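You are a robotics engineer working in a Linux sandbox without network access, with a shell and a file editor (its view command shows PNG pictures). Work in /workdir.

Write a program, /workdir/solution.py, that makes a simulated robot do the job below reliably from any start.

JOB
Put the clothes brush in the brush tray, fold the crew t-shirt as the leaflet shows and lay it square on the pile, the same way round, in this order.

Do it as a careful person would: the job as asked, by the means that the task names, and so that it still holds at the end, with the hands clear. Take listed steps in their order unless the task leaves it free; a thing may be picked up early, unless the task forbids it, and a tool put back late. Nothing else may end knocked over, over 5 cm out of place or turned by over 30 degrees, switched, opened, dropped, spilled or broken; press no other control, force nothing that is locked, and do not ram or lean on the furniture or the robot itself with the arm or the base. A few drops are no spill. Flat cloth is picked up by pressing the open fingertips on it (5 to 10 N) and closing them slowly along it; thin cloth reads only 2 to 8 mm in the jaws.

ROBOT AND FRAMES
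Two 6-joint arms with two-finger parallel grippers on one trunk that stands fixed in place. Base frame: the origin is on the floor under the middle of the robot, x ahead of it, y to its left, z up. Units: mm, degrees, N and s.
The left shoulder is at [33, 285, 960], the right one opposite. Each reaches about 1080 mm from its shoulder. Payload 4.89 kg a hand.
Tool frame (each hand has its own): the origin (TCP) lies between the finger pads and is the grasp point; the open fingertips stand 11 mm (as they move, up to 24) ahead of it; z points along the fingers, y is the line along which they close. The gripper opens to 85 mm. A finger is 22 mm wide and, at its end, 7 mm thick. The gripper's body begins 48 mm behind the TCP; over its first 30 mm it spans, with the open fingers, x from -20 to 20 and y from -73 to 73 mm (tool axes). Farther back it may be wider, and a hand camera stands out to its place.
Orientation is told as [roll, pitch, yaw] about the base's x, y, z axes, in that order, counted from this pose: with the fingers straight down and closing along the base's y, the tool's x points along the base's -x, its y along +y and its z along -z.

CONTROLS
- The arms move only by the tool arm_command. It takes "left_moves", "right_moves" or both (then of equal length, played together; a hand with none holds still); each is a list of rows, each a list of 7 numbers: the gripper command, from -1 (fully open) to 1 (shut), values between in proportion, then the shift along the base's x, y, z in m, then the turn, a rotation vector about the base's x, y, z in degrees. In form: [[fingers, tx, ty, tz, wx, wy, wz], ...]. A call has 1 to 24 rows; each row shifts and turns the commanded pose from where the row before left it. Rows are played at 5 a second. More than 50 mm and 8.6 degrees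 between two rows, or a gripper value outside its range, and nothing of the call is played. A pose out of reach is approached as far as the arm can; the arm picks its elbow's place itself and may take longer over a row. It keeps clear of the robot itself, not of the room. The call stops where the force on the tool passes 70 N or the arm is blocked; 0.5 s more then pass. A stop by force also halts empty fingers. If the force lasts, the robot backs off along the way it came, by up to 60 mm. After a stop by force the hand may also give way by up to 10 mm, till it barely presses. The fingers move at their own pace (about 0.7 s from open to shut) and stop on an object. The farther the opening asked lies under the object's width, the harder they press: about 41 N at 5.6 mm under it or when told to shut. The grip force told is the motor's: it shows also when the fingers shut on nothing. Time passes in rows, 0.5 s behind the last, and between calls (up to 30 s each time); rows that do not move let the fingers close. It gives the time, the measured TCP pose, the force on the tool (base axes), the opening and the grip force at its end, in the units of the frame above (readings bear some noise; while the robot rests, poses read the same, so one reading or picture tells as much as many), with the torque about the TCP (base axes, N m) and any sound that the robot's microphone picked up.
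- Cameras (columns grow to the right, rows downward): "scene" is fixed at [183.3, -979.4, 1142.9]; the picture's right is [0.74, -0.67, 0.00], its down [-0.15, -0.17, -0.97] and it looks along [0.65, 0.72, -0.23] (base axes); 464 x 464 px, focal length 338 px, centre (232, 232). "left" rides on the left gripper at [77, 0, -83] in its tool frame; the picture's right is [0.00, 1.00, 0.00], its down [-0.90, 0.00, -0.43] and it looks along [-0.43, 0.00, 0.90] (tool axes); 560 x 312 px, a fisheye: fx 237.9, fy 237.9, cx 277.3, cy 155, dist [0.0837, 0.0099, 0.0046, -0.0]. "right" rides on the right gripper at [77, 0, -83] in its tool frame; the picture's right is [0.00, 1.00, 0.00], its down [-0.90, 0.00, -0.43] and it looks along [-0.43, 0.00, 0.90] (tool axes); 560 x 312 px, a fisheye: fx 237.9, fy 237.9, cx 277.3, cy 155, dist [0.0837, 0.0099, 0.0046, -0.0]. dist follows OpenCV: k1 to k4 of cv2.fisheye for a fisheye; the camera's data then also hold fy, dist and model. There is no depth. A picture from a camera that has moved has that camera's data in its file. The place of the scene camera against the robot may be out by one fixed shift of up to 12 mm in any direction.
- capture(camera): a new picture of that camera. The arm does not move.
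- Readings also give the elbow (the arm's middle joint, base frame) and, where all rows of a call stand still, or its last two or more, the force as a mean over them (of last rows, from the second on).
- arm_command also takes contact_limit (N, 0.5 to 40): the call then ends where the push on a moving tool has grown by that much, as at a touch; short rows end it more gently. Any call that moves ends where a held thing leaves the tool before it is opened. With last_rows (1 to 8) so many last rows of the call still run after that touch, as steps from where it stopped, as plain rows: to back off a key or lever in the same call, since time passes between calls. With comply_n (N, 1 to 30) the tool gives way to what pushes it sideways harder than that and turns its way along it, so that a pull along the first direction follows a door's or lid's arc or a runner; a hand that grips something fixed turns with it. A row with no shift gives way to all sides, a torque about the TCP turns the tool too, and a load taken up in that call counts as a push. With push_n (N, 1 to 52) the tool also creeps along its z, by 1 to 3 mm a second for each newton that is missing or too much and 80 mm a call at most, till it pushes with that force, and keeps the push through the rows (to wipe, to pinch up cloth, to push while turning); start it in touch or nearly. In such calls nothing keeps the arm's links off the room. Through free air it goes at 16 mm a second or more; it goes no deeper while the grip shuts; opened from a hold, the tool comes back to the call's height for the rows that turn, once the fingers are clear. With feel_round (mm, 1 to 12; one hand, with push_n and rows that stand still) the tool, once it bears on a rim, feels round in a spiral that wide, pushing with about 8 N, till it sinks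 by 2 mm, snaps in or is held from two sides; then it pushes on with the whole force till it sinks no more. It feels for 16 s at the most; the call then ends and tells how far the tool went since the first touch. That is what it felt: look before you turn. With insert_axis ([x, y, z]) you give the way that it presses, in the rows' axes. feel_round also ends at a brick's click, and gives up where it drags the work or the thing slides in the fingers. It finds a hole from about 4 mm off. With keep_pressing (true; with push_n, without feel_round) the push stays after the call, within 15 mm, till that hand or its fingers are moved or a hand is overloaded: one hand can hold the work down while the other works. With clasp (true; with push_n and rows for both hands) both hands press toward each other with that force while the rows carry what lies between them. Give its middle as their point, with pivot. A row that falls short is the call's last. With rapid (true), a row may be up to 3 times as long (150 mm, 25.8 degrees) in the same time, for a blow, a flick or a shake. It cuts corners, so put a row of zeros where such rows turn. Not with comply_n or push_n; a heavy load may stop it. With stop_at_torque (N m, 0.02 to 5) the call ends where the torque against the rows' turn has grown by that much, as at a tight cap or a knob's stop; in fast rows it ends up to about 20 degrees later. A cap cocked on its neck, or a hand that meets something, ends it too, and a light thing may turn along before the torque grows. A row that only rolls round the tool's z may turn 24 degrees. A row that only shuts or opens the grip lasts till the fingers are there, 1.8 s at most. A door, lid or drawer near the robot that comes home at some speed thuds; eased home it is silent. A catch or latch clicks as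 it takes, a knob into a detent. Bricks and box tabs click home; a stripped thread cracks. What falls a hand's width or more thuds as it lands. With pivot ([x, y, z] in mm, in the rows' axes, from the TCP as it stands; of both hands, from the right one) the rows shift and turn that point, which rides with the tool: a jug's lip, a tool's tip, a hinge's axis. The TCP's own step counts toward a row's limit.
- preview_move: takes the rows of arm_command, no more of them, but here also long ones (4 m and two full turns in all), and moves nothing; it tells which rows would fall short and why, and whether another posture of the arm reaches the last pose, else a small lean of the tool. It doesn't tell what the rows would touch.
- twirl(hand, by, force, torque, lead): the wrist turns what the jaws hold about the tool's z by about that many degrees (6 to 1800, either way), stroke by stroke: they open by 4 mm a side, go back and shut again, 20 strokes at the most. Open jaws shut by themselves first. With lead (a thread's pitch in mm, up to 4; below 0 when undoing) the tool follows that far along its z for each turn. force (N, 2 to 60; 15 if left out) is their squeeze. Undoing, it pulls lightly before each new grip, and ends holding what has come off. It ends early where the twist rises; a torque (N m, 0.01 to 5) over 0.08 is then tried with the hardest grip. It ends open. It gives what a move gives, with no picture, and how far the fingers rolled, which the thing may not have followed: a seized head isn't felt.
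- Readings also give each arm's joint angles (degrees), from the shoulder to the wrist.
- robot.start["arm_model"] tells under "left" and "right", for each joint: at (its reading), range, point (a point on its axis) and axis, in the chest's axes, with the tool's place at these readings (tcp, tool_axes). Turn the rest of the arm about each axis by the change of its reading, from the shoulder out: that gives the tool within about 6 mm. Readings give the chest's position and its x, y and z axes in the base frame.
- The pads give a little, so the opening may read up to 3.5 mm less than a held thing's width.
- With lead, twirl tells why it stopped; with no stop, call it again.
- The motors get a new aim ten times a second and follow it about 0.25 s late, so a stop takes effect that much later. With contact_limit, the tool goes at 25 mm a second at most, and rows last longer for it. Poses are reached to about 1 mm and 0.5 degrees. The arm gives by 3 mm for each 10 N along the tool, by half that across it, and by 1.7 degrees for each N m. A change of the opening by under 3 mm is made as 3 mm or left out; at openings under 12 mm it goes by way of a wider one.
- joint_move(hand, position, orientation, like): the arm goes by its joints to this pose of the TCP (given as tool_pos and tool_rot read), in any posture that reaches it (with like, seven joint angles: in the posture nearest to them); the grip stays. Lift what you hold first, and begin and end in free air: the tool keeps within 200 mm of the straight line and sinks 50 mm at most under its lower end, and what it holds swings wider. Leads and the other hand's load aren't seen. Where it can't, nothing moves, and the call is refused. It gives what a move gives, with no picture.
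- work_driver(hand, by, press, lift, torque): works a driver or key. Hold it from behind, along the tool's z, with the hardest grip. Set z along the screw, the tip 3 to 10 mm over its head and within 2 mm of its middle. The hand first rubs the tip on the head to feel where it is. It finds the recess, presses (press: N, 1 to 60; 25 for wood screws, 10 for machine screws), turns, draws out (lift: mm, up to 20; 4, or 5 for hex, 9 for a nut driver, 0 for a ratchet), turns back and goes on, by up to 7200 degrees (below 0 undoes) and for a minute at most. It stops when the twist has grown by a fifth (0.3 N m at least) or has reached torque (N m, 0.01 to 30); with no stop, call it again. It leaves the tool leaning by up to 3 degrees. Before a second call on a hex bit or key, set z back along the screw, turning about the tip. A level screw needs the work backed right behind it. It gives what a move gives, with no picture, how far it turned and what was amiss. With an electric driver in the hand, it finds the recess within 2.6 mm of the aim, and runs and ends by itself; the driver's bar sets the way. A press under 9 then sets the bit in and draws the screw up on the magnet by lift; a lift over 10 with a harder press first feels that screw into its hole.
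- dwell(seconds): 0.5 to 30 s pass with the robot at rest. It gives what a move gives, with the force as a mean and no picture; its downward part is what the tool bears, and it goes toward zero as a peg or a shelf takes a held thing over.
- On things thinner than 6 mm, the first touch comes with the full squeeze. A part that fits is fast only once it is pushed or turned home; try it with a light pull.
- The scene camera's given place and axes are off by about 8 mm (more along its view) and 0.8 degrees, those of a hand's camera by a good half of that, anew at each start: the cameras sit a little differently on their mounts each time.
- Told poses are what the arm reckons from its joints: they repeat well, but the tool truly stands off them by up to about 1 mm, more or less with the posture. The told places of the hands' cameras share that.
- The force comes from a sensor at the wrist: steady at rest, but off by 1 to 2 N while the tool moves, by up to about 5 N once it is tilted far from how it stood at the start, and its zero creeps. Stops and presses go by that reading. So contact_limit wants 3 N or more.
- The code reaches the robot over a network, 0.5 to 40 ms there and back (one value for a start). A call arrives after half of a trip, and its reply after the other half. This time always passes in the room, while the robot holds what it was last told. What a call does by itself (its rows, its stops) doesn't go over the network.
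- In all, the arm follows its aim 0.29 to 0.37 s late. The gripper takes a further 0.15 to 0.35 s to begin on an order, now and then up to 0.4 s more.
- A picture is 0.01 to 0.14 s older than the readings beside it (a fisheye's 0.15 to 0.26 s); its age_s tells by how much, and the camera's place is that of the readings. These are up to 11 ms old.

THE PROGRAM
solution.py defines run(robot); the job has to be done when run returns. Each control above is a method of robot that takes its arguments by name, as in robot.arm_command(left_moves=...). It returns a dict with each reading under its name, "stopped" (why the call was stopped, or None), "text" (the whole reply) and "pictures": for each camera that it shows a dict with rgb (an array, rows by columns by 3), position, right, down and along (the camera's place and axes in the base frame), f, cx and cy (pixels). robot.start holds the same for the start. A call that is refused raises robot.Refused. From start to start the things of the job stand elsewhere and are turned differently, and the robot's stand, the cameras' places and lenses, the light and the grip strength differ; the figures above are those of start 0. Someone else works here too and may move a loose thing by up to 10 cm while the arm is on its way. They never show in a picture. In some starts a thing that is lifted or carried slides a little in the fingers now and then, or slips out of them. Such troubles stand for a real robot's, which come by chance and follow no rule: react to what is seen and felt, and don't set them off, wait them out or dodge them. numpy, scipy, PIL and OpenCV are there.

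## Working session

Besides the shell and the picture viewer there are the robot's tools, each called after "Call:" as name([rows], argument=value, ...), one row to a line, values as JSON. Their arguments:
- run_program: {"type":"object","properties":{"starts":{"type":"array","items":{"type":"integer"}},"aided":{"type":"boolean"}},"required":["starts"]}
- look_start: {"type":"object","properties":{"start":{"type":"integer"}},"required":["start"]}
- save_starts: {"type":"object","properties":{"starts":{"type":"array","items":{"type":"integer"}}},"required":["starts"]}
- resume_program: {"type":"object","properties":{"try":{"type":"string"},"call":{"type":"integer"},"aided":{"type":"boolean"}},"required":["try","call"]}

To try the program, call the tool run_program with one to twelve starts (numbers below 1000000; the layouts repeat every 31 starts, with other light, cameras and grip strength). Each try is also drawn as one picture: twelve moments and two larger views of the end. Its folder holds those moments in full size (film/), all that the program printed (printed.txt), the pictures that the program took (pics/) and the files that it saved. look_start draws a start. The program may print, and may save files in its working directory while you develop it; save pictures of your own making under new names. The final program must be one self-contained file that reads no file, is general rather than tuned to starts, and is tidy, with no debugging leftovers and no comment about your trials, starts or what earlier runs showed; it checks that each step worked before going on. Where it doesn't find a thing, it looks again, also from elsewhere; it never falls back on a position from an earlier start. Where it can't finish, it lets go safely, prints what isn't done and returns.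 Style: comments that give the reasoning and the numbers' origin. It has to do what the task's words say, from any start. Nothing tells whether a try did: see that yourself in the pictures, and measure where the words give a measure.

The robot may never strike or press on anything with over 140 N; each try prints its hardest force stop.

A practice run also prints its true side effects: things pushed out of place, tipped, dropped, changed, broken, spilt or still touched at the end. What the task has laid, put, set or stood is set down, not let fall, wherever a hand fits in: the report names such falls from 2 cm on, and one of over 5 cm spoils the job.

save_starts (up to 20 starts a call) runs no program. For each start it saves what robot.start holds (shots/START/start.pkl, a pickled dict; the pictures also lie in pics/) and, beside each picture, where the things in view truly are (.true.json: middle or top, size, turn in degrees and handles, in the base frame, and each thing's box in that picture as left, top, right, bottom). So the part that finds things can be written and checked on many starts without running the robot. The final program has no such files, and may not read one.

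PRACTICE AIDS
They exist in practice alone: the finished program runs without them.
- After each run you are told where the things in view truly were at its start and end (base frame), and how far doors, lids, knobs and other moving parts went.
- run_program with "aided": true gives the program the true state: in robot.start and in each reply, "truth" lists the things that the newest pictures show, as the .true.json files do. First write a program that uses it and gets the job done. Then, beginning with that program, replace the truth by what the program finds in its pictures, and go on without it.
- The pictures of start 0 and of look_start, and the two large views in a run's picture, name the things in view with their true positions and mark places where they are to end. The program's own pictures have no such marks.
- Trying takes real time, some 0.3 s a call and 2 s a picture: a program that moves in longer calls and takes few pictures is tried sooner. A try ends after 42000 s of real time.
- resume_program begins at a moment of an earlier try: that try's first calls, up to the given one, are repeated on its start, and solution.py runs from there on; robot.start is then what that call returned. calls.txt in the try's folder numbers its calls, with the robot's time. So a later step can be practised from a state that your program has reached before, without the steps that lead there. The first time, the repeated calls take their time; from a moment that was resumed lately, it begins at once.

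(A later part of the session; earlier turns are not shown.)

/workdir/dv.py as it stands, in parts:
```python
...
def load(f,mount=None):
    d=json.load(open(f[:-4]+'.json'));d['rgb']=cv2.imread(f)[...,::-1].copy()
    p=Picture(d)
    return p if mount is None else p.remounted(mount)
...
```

View /workdir/v/br7370.png

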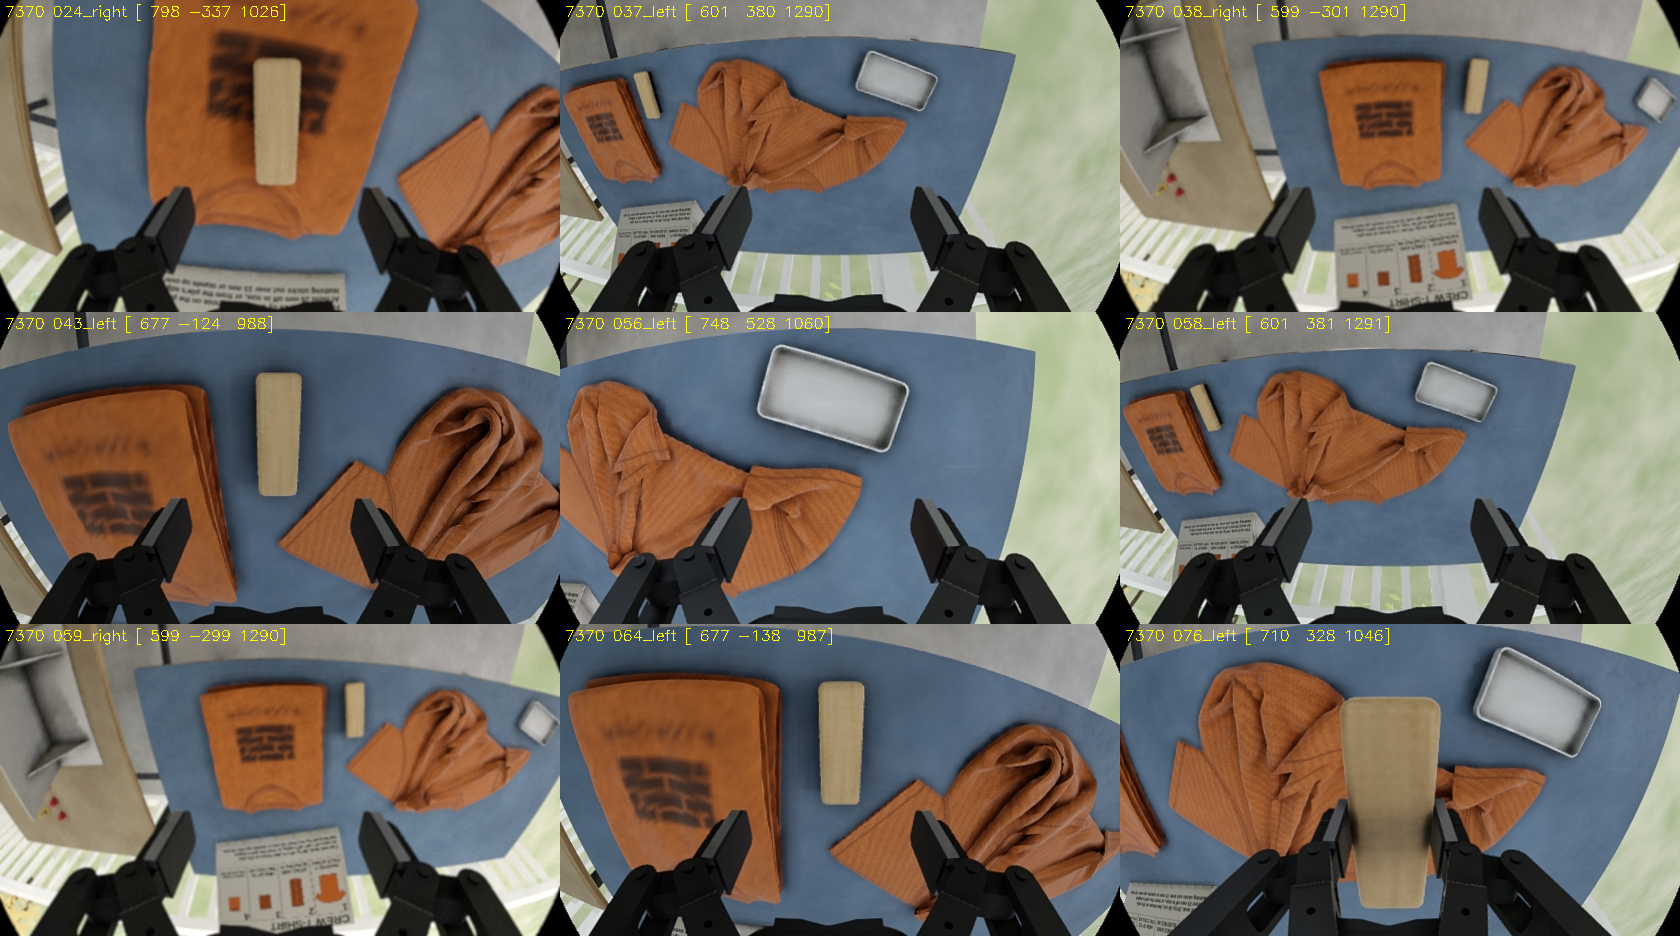

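View /workdir/v/br7468.png

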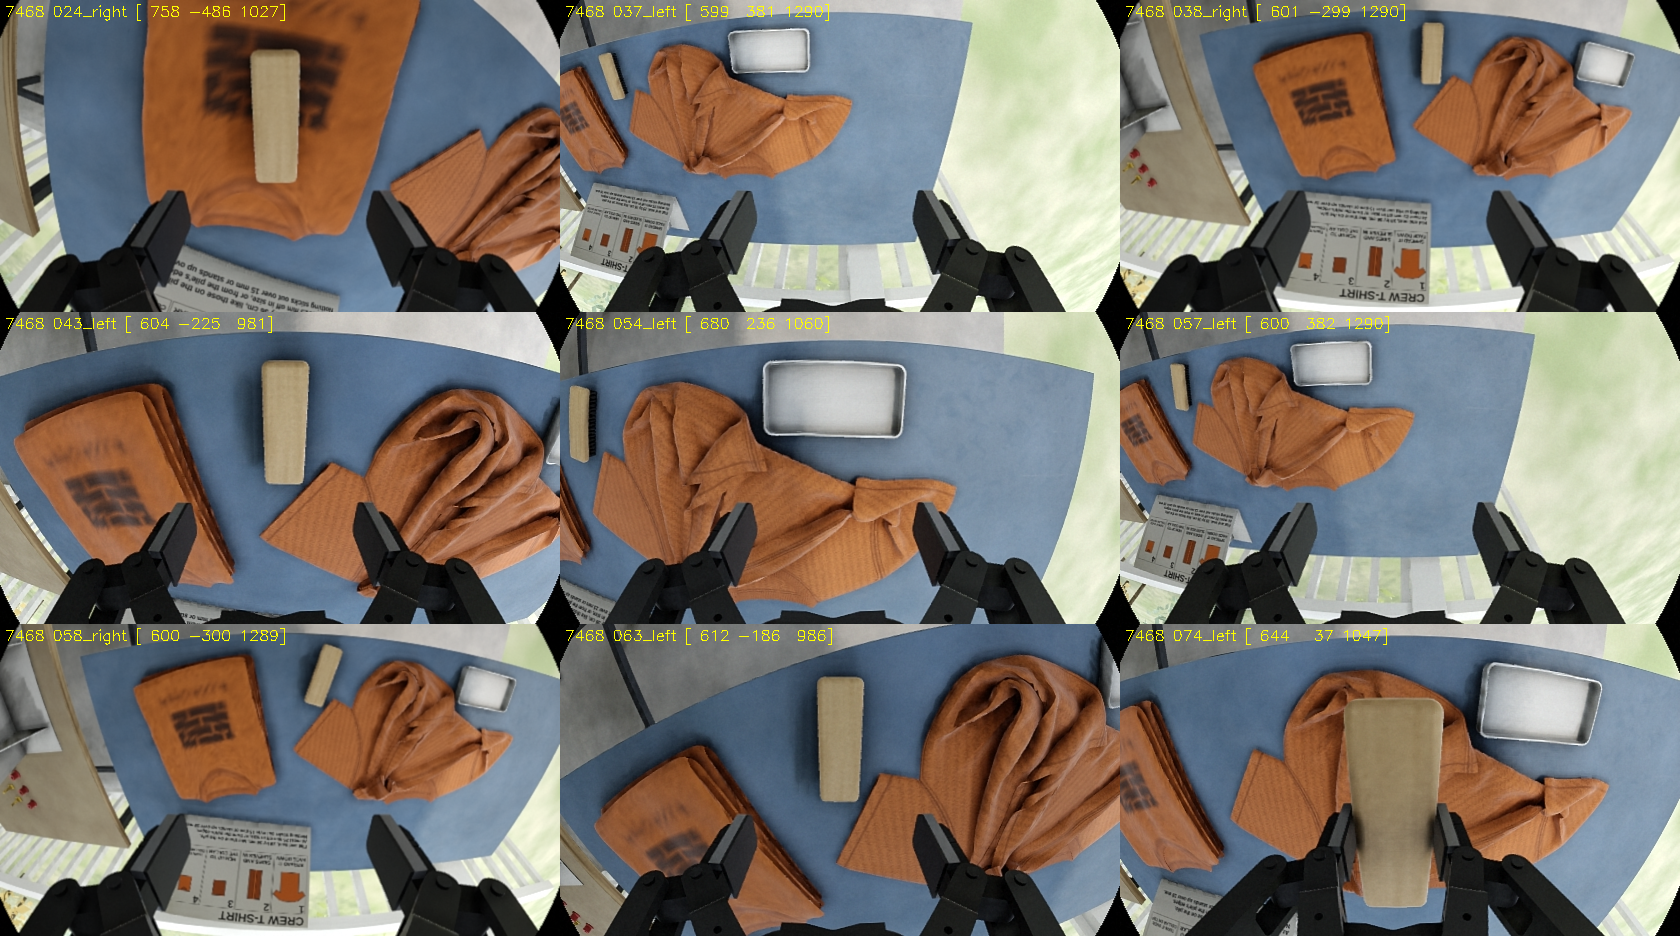

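```bash
cd /workdir; sed -n 716,770p solution.py; grep -c dwell runs/041_start*/calls.txt; grep -n dwell runs/041_start*/calls.txt; sed -n 34,50p runs/041_start7468/calls.txt; python3 - <<'E'
import json,glob,cv2,numpy as np
for s in ('7267','7334','7132'):
    d=f'runs/041_start{s}/pics/'
    fs=[f for f in sorted(glob.glob(d+'*.png')) if 'scene' not in f and '/000_' not in f]
    print(s,[(f.split('/')[-1][:5],int(json.load(open(f[:-4]+'.json'))['position'][2])) for f in fs])
E
```

```text
    def command(self, rows, options):
        """Play rows. Returns why they were stopped, or None."""
        try:
            self.now = self.robot.arm_command(**{hand + '_moves': moves for hand, moves in rows.items()}, **options)
        except self.robot.Refused as refusal:
            # A call that is broken off on its way leaves the hands somewhere along it.
            if 'may have moved' not in str(refusal):
                raise
            self.now = {**self.robot.dwell(seconds=0.5), 'stopped': 'broken off'}
        return self.now['stopped']

    def play(self, legs, hands, batch, options):
        """Play the legs, so many rows a call. Returns the legs that are not finished, and why."""
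        starts = {hand: tip - TIP * turn[:, 2] for hand, (tip, turn) in self.aim.items()}
        rows, owners = self.rows(legs, hands)
        tracks = {hand: starts[hand] + 1000 * np.cumsum(rows[hand], 0)[:, 1:4] for hand in hands}
        for part in np.array_split(np.arange(len(owners)), math.ceil(len(owners) / batch)):
            stop = self.command({hand: rows[hand][part[0]:part[-1] + 1] for hand in hands}, options)
            off = np.max([distance(tracks[hand][part], self.now[hand + '_tool_pos']) for hand in hands], 0)
            # The arm gives 3 mm for 10 N, so it has fallen short only if it is off by a good deal more.
            if stop or off[-1] > 9:
                left = legs[owners[part[off.argmin()]]:]
                self.aim.update({hand: self.measured(hand) for hand in hands})
                self.jaw.update({hand: gap for hand, (_, _, gap) in left[0][0].items()})
                return left, stop
        return [], None

    def move(self, *ways, step=45.0, batch=14, **options):
        """Go through the ways in straight lines, step mm a row (a way may bring its own 'step').

        A way maps a hand to (tip, turn, gap); what is None or left out stays as it is. Returns
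        whether a contact_limit ended the move. Gives up if it cannot be finished.
        """
        hands = [hand for hand in HANDS if any(hand in way for way in ways)]
        legs = self.legs(ways, hands, step)
        for _ in range(3):
            legs, stop = self.play(legs, hands, batch, options)
            if not legs:
                return False
            if stop and 'left the tool' in stop:
                # Settling pleats can read like a lost load: the jaws tell, once they have had time to shut.
                self.now = self.robot.dwell(seconds=1.0)
                if any(self.jaw[hand] == 0 and not self.holds(hand) for hand in hands):
                    raise Slipped('a hand lost what it held')
            elif stop and stop != 'broken off':
                if 'contact_limit' in options:
                    return True
                raise GiveUp(stop)
        raise GiveUp('a hand did not get to its place')

    def set_jaws(self, hands, gap):
        self.move({hand: (None, None, gap) for hand in hands})


# ------------------------------------------------------------------ taking hold of cloth
runs/041_start7132/calls.txt:0
runs/041_start7167/calls.txt:0
runs/041_start7201/calls.txt:0
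runs/041_start7235/calls.txt:0
runs/041_start7267/calls.txt:0
runs/041_start7299/calls.txt:0
runs/041_start7334/calls.txt:1
runs/041_start7370/calls.txt:2
runs/041_start7402/calls.txt:0
runs/041_start7436/calls.txt:1
runs/041_start7468/calls.txt:1
runs/041_start7501/calls.txt:0
runs/041_start7334/calls.txt:193:193 298.0 s dwell
runs/041_start7370/calls.txt:41:41 52.7 s dwell
runs/041_start7370/calls.txt:207:207 322.4 s dwell
runs/041_start7436/calls.txt:194:194 303.8 s dwell
runs/041_start7468/calls.txt:41:41 50.7 s dwell
34 40.9 s arm_command
35 43.1 s arm_command
36 43.1 s capture
37 44.5 s arm_command
38 46.5 s arm_command
39 47.8 s arm_command
40 49.2 s arm_command
41 50.7 s dwell
42 52.3 s arm_command
43 53.9 s arm_command
44 57.0 s arm_command
45 57.0 s capture
46 60.1 s arm_command
47 60.1 s capture
48 60.1 s capture
49 63.8 s arm_command
50 66.0 s arm_command
7267 [('002_l', 1290), ('003_r', 1290), ('006_l', 1289), ('007_r', 1290), ('009_l', 1289), ('010_r', 1289), ('012_l', 1289), ('013_r', 1289), ('016_l', 1289), ('017_r', 1289), ('019_l', 1289), ('020_r', 1289), ('024_r', 1025), ('037_l', 1289), ('038_r', 1291), ('043_l', 980), ('051_l', 1045), ('060_l', 1059), ('070_l', 1059), ('073_l', 1290), ('074_r', 1289), ('076_r', 1229), ('078_l', 1290), ('079_r', 1290), ('082_l', 1080), ('083_r', 1050), ('085_l', 881), ('103_l', 875), ('108_r', 1248), ('112_r', 854), ('124_l', 1290), ('125_r', 1290), ('136_l', 1289), ('137_r', 1290), ('147_l', 1290), ('148_r', 1289), ('151_r', 881), ('161_l', 1291), ('162_r', 1288), ('172_l', 1290), ('173_r', 1290), ('176_l', 842), ('177_r', 833), ('188_l', 1091), ('189_r', 1079), ('196_l', 1291), ('197_r', 1290), ('201_r', 1229), ('207_r', 1228), ('211_l', 882), ('212_r', 849), ('256_r', 1230), ('262_r', 1230), ('264_l', 1061), ('273_l',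 1060)]
7334 [('002_l', 1290), ('003_r', 1290), ('006_l', 1290), ('007_r', 1290), ('009_l', 1290), ('010_r', 1290), ('012_l', 1290), ('013_r', 1290), ('016_l', 1290), ('017_r', 1290), ('019_l', 1290), ('020_r', 1290), ('024_r', 1027), ('040_l', 1290), ('041_r', 1289), ('045_l', 988), ('052_l', 1045), ('060_l', 1060), ('069_l', 1059), ('072_l', 1290), ('073_r', 1289), ('075_r', 1229), ('077_l', 1290), ('078_r', 1290), ('081_l', 1080), ('082_r', 1080), ('084_l', 882), ('102_l', 877), ('107_r', 1250), ('110_r', 855), ('123_l', 1290), ('124_r', 1292), ('136_l', 1289), ('137_r', 1291), ('141_r', 882), ('151_l', 1289), ('152_r', 1291), ('163_l', 1290), ('164_r', 1291), ('168_l', 838), ('169_r', 831), ('180_l', 1094), ('181_r', 1083), ('188_l', 1291), ('189_r', 1293), ('192_r', 1231), ('200_r', 1231), ('204_l', 883), ('205_r', 853), ('250_r', 1229), ('258_r', 1228), ('260_l', 1054), ('266_l', 1060), ('273_l', 1060)]
7132 [('002_l', 1289), ('003_r', 1290), ('006_l', 1289), ('007_r', 1290), ('009_l', 1289), ('010_r', 1290), ('012_l', 1289), ('013_r', 1290), ('016_l', 1289), ('017_r', 1290), ('019_l', 1289), ('020_r', 1290), ('024_r', 1026), ('037_l', 1289), ('038_r', 1290), ('042_l', 988), ('049_l', 1045), ('059_l', 1059), ('069_l', 1059), ('072_l', 1290), ('073_r', 1290), ('075_r', 1229), ('077_l', 1290), ('078_r', 1290), ('081_l', 1079), ('082_r', 1056), ('084_l', 881), ('100_l', 876), ('105_r', 1241), ('109_r', 839), ('121_l', 1289), ('122_r', 1290), ('134_l', 1289), ('135_r', 1290), ('138_r', 882), ('149_l', 1288), ('150_r', 1289), ('160_l', 1289), ('161_r', 1289), ('165_l', 848), ('166_r', 840), ('177_l', 1104), ('178_r', 1092), ('184_l', 1289), ('186_r', 1289), ('189_r', 1228), ('196_r', 1228), ('199_l', 882), ('200_r', 850), ('242_r', 1229), ('248_r', 1228), ('250_l', 1059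), ('259_l', 1059)]
```

```bash
cd /workdir; sed -n 183,250p runs/041_start7334/calls.txt | tr '\n' ';'; echo; sed -n 1414,1450p solution.py; python3 - <<'E'
import json,glob,cv2,numpy as np
ims=[]
for f in ('260_left','266_left','273_left'):
    f=f'runs/041_start7334/pics/{f}'
    im=cv2.imread(f+'.png');p=json.load(open(f+'.json'))['position']
    cv2.putText(im,f"{f.split('/')[-1]} {np.round(p).astype(int)}",(4,16),0,0.5,(0,255,255),1);ims.append(im)
cv2.imwrite('v/tr7334.png',np.hstack(ims))
E
python3 -m py_compile solution.py && cmp solution.py final_041.py && echo ok; grep -n -E "truth|open\(|pickle|imwrite" solution.py
```

```text
183 275.9 s arm_command;184 278.0 s arm_command;185 280.3 s arm_command;186 282.7 s arm_command;187 285.0 s arm_command;188 287.5 s arm_command;189 290.4 s arm_command;190 292.1 s arm_command;191 295.4 s arm_command;192 296.5 s arm_command;193 298.0 s dwell;194 298.9 s arm_command;195 300.9 s arm_command;196 302.2 s arm_command;197 304.3 s arm_command;198 305.3 s arm_command;199 307.4 s arm_command;200 308.5 s arm_command;201 311.0 s arm_command;202 312.1 s arm_command;203 314.2 s arm_command;204 315.2 s arm_command;205 317.3 s arm_command;206 318.4 s arm_command;207 320.9 s arm_command;208 321.9 s arm_command;209 324.0 s arm_command;210 325.1 s arm_command;211 327.2 s arm_command;212 328.2 s arm_command;213 330.5 s arm_command;214 330.6 s capture;215 334.0 s arm_command;216 335.9 s arm_command;217 337.8 s arm_command;218 339.5 s arm_command;219 340.9 s arm_command;220 344.2 s arm_command;221 344.2 s capture;222 346.5 s arm_command;223 346.5 s capture;224 350.1 s arm_command;225 351.9 s arm_command;226 353.1 s arm_command;227 356.2 s arm_command;228 356.2 s capture;229 359.9 s arm_command;230 361.5 s arm_command;231 362.9 s arm_command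;232 366.4 s arm_command;233 368.1 s arm_command;234 369.9 s arm_command;235 369.9 s capture;236 372.9 s arm_command;
    def lay_on_pile(self):
        """Hang the packet by its crease, set its collar on the pile's and lay it toward the robot: it turns over."""
        arms, shirt = self.arms, self.shirt
        # The packet comes to lie about 2 degrees farther round than the hands that lay it.
        pile = Frame.about(self.pile(*MIDDLE), MIDDLE, self.pile.angle - 2)
        top = shirt((shirt.far_top + shirt.near_top) / 2, top_edge(PILE_WIDTH / 2))
        bottom = shirt((shirt.far_end + shirt.near_end) / 2, shirt.length)
        packet = Frame.about(top, (0, top_edge(PILE_WIDTH / 2)), bearing(top - bottom))
        # Hands 175 mm apart hold the flaps of both sides shut. Pinched with them, the crease is 5 mm thick at least.
        inset = (shirt.widths[1] - 175) / 2
        places, leans = pinch_end(arms, shirt, inset, depth=36, gap=46, layers=8, force=8, thickness=5)
        held = {hand: packet.of(place) for hand, place in places.items()}
        hang = np.mean([v for _, v in held.values()])

        def holding(place, yaw, height, pitch, laid=False):
            """A hand that holds nearer to the collar stays lower, or farther from the robot, by as much."""
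            goals = {}
            for hand, (u, v) in held.items():
                tip = at(place + u * heading(yaw), height) + (v - hang) * (at(heading(yaw + 90), 0.0) if laid else UP)
                goals[hand] = tip, pitched(hand, tip, yaw, leans[hand], pitch)
            return goals

        # The hands begin their quarter turn at once: in line with x, high up, the arms would meet.
        clear, across, lifted = PILE_TOP + hang + 46, pile.angle + 90, packet(-30, hang - 45)
        carry(arms, holding(packet(-10, hang - 25), packet.angle - 78, TABLE + 190, 0),
              holding(lifted, packet.angle - 58, clear - 20, -8),
              holding((lifted + pile(0, 100)) / 2, pile.angle + 60, clear, -26),
              holding(pile(0, -15), across, clear, -44), step=49, batch=12)
        # The packet is drawn into place as it comes down, which pulls it straight. The hands end 22 mm
        # beyond their points of the cloth: an allowance for its stretch and the slant of the fingers.
        end = hang + 22 + (PILE_LENGTH - 7 - shirt.length) / 2
        carry(arms, holding(pile(0, 125), across, PILE_TOP + 250, -46),
              holding(pile(0, end - 25), across, PILE_TOP + 41, -50, laid=True),
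              holding(pile(0, end), across, PILE_TOP + 16, -50, laid=True) | {'step': 20}, step=40, batch=12)
        let_go(arms, HANDS, 20)
        arms.move({'left': REST['left']})

ok
```

View /workdir/v/tr7334.png

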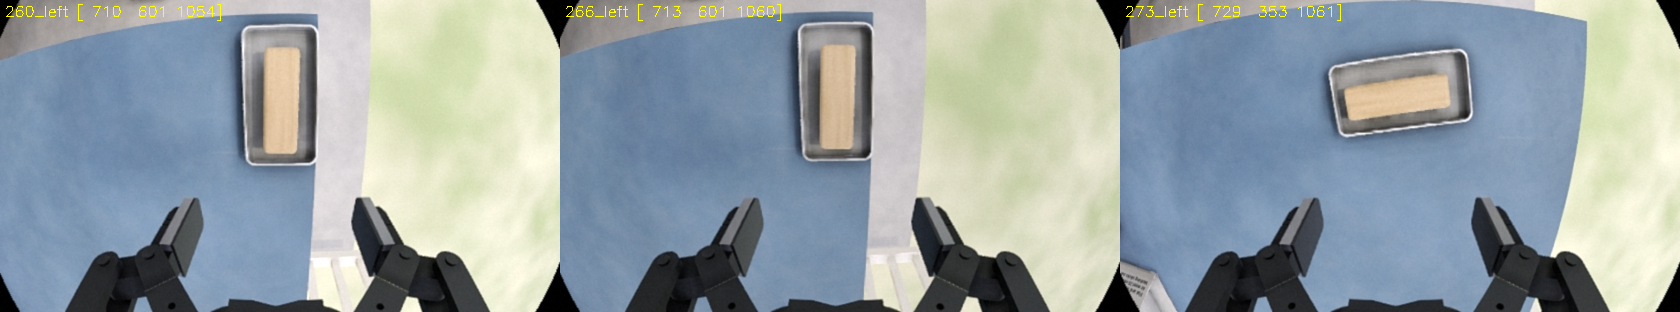

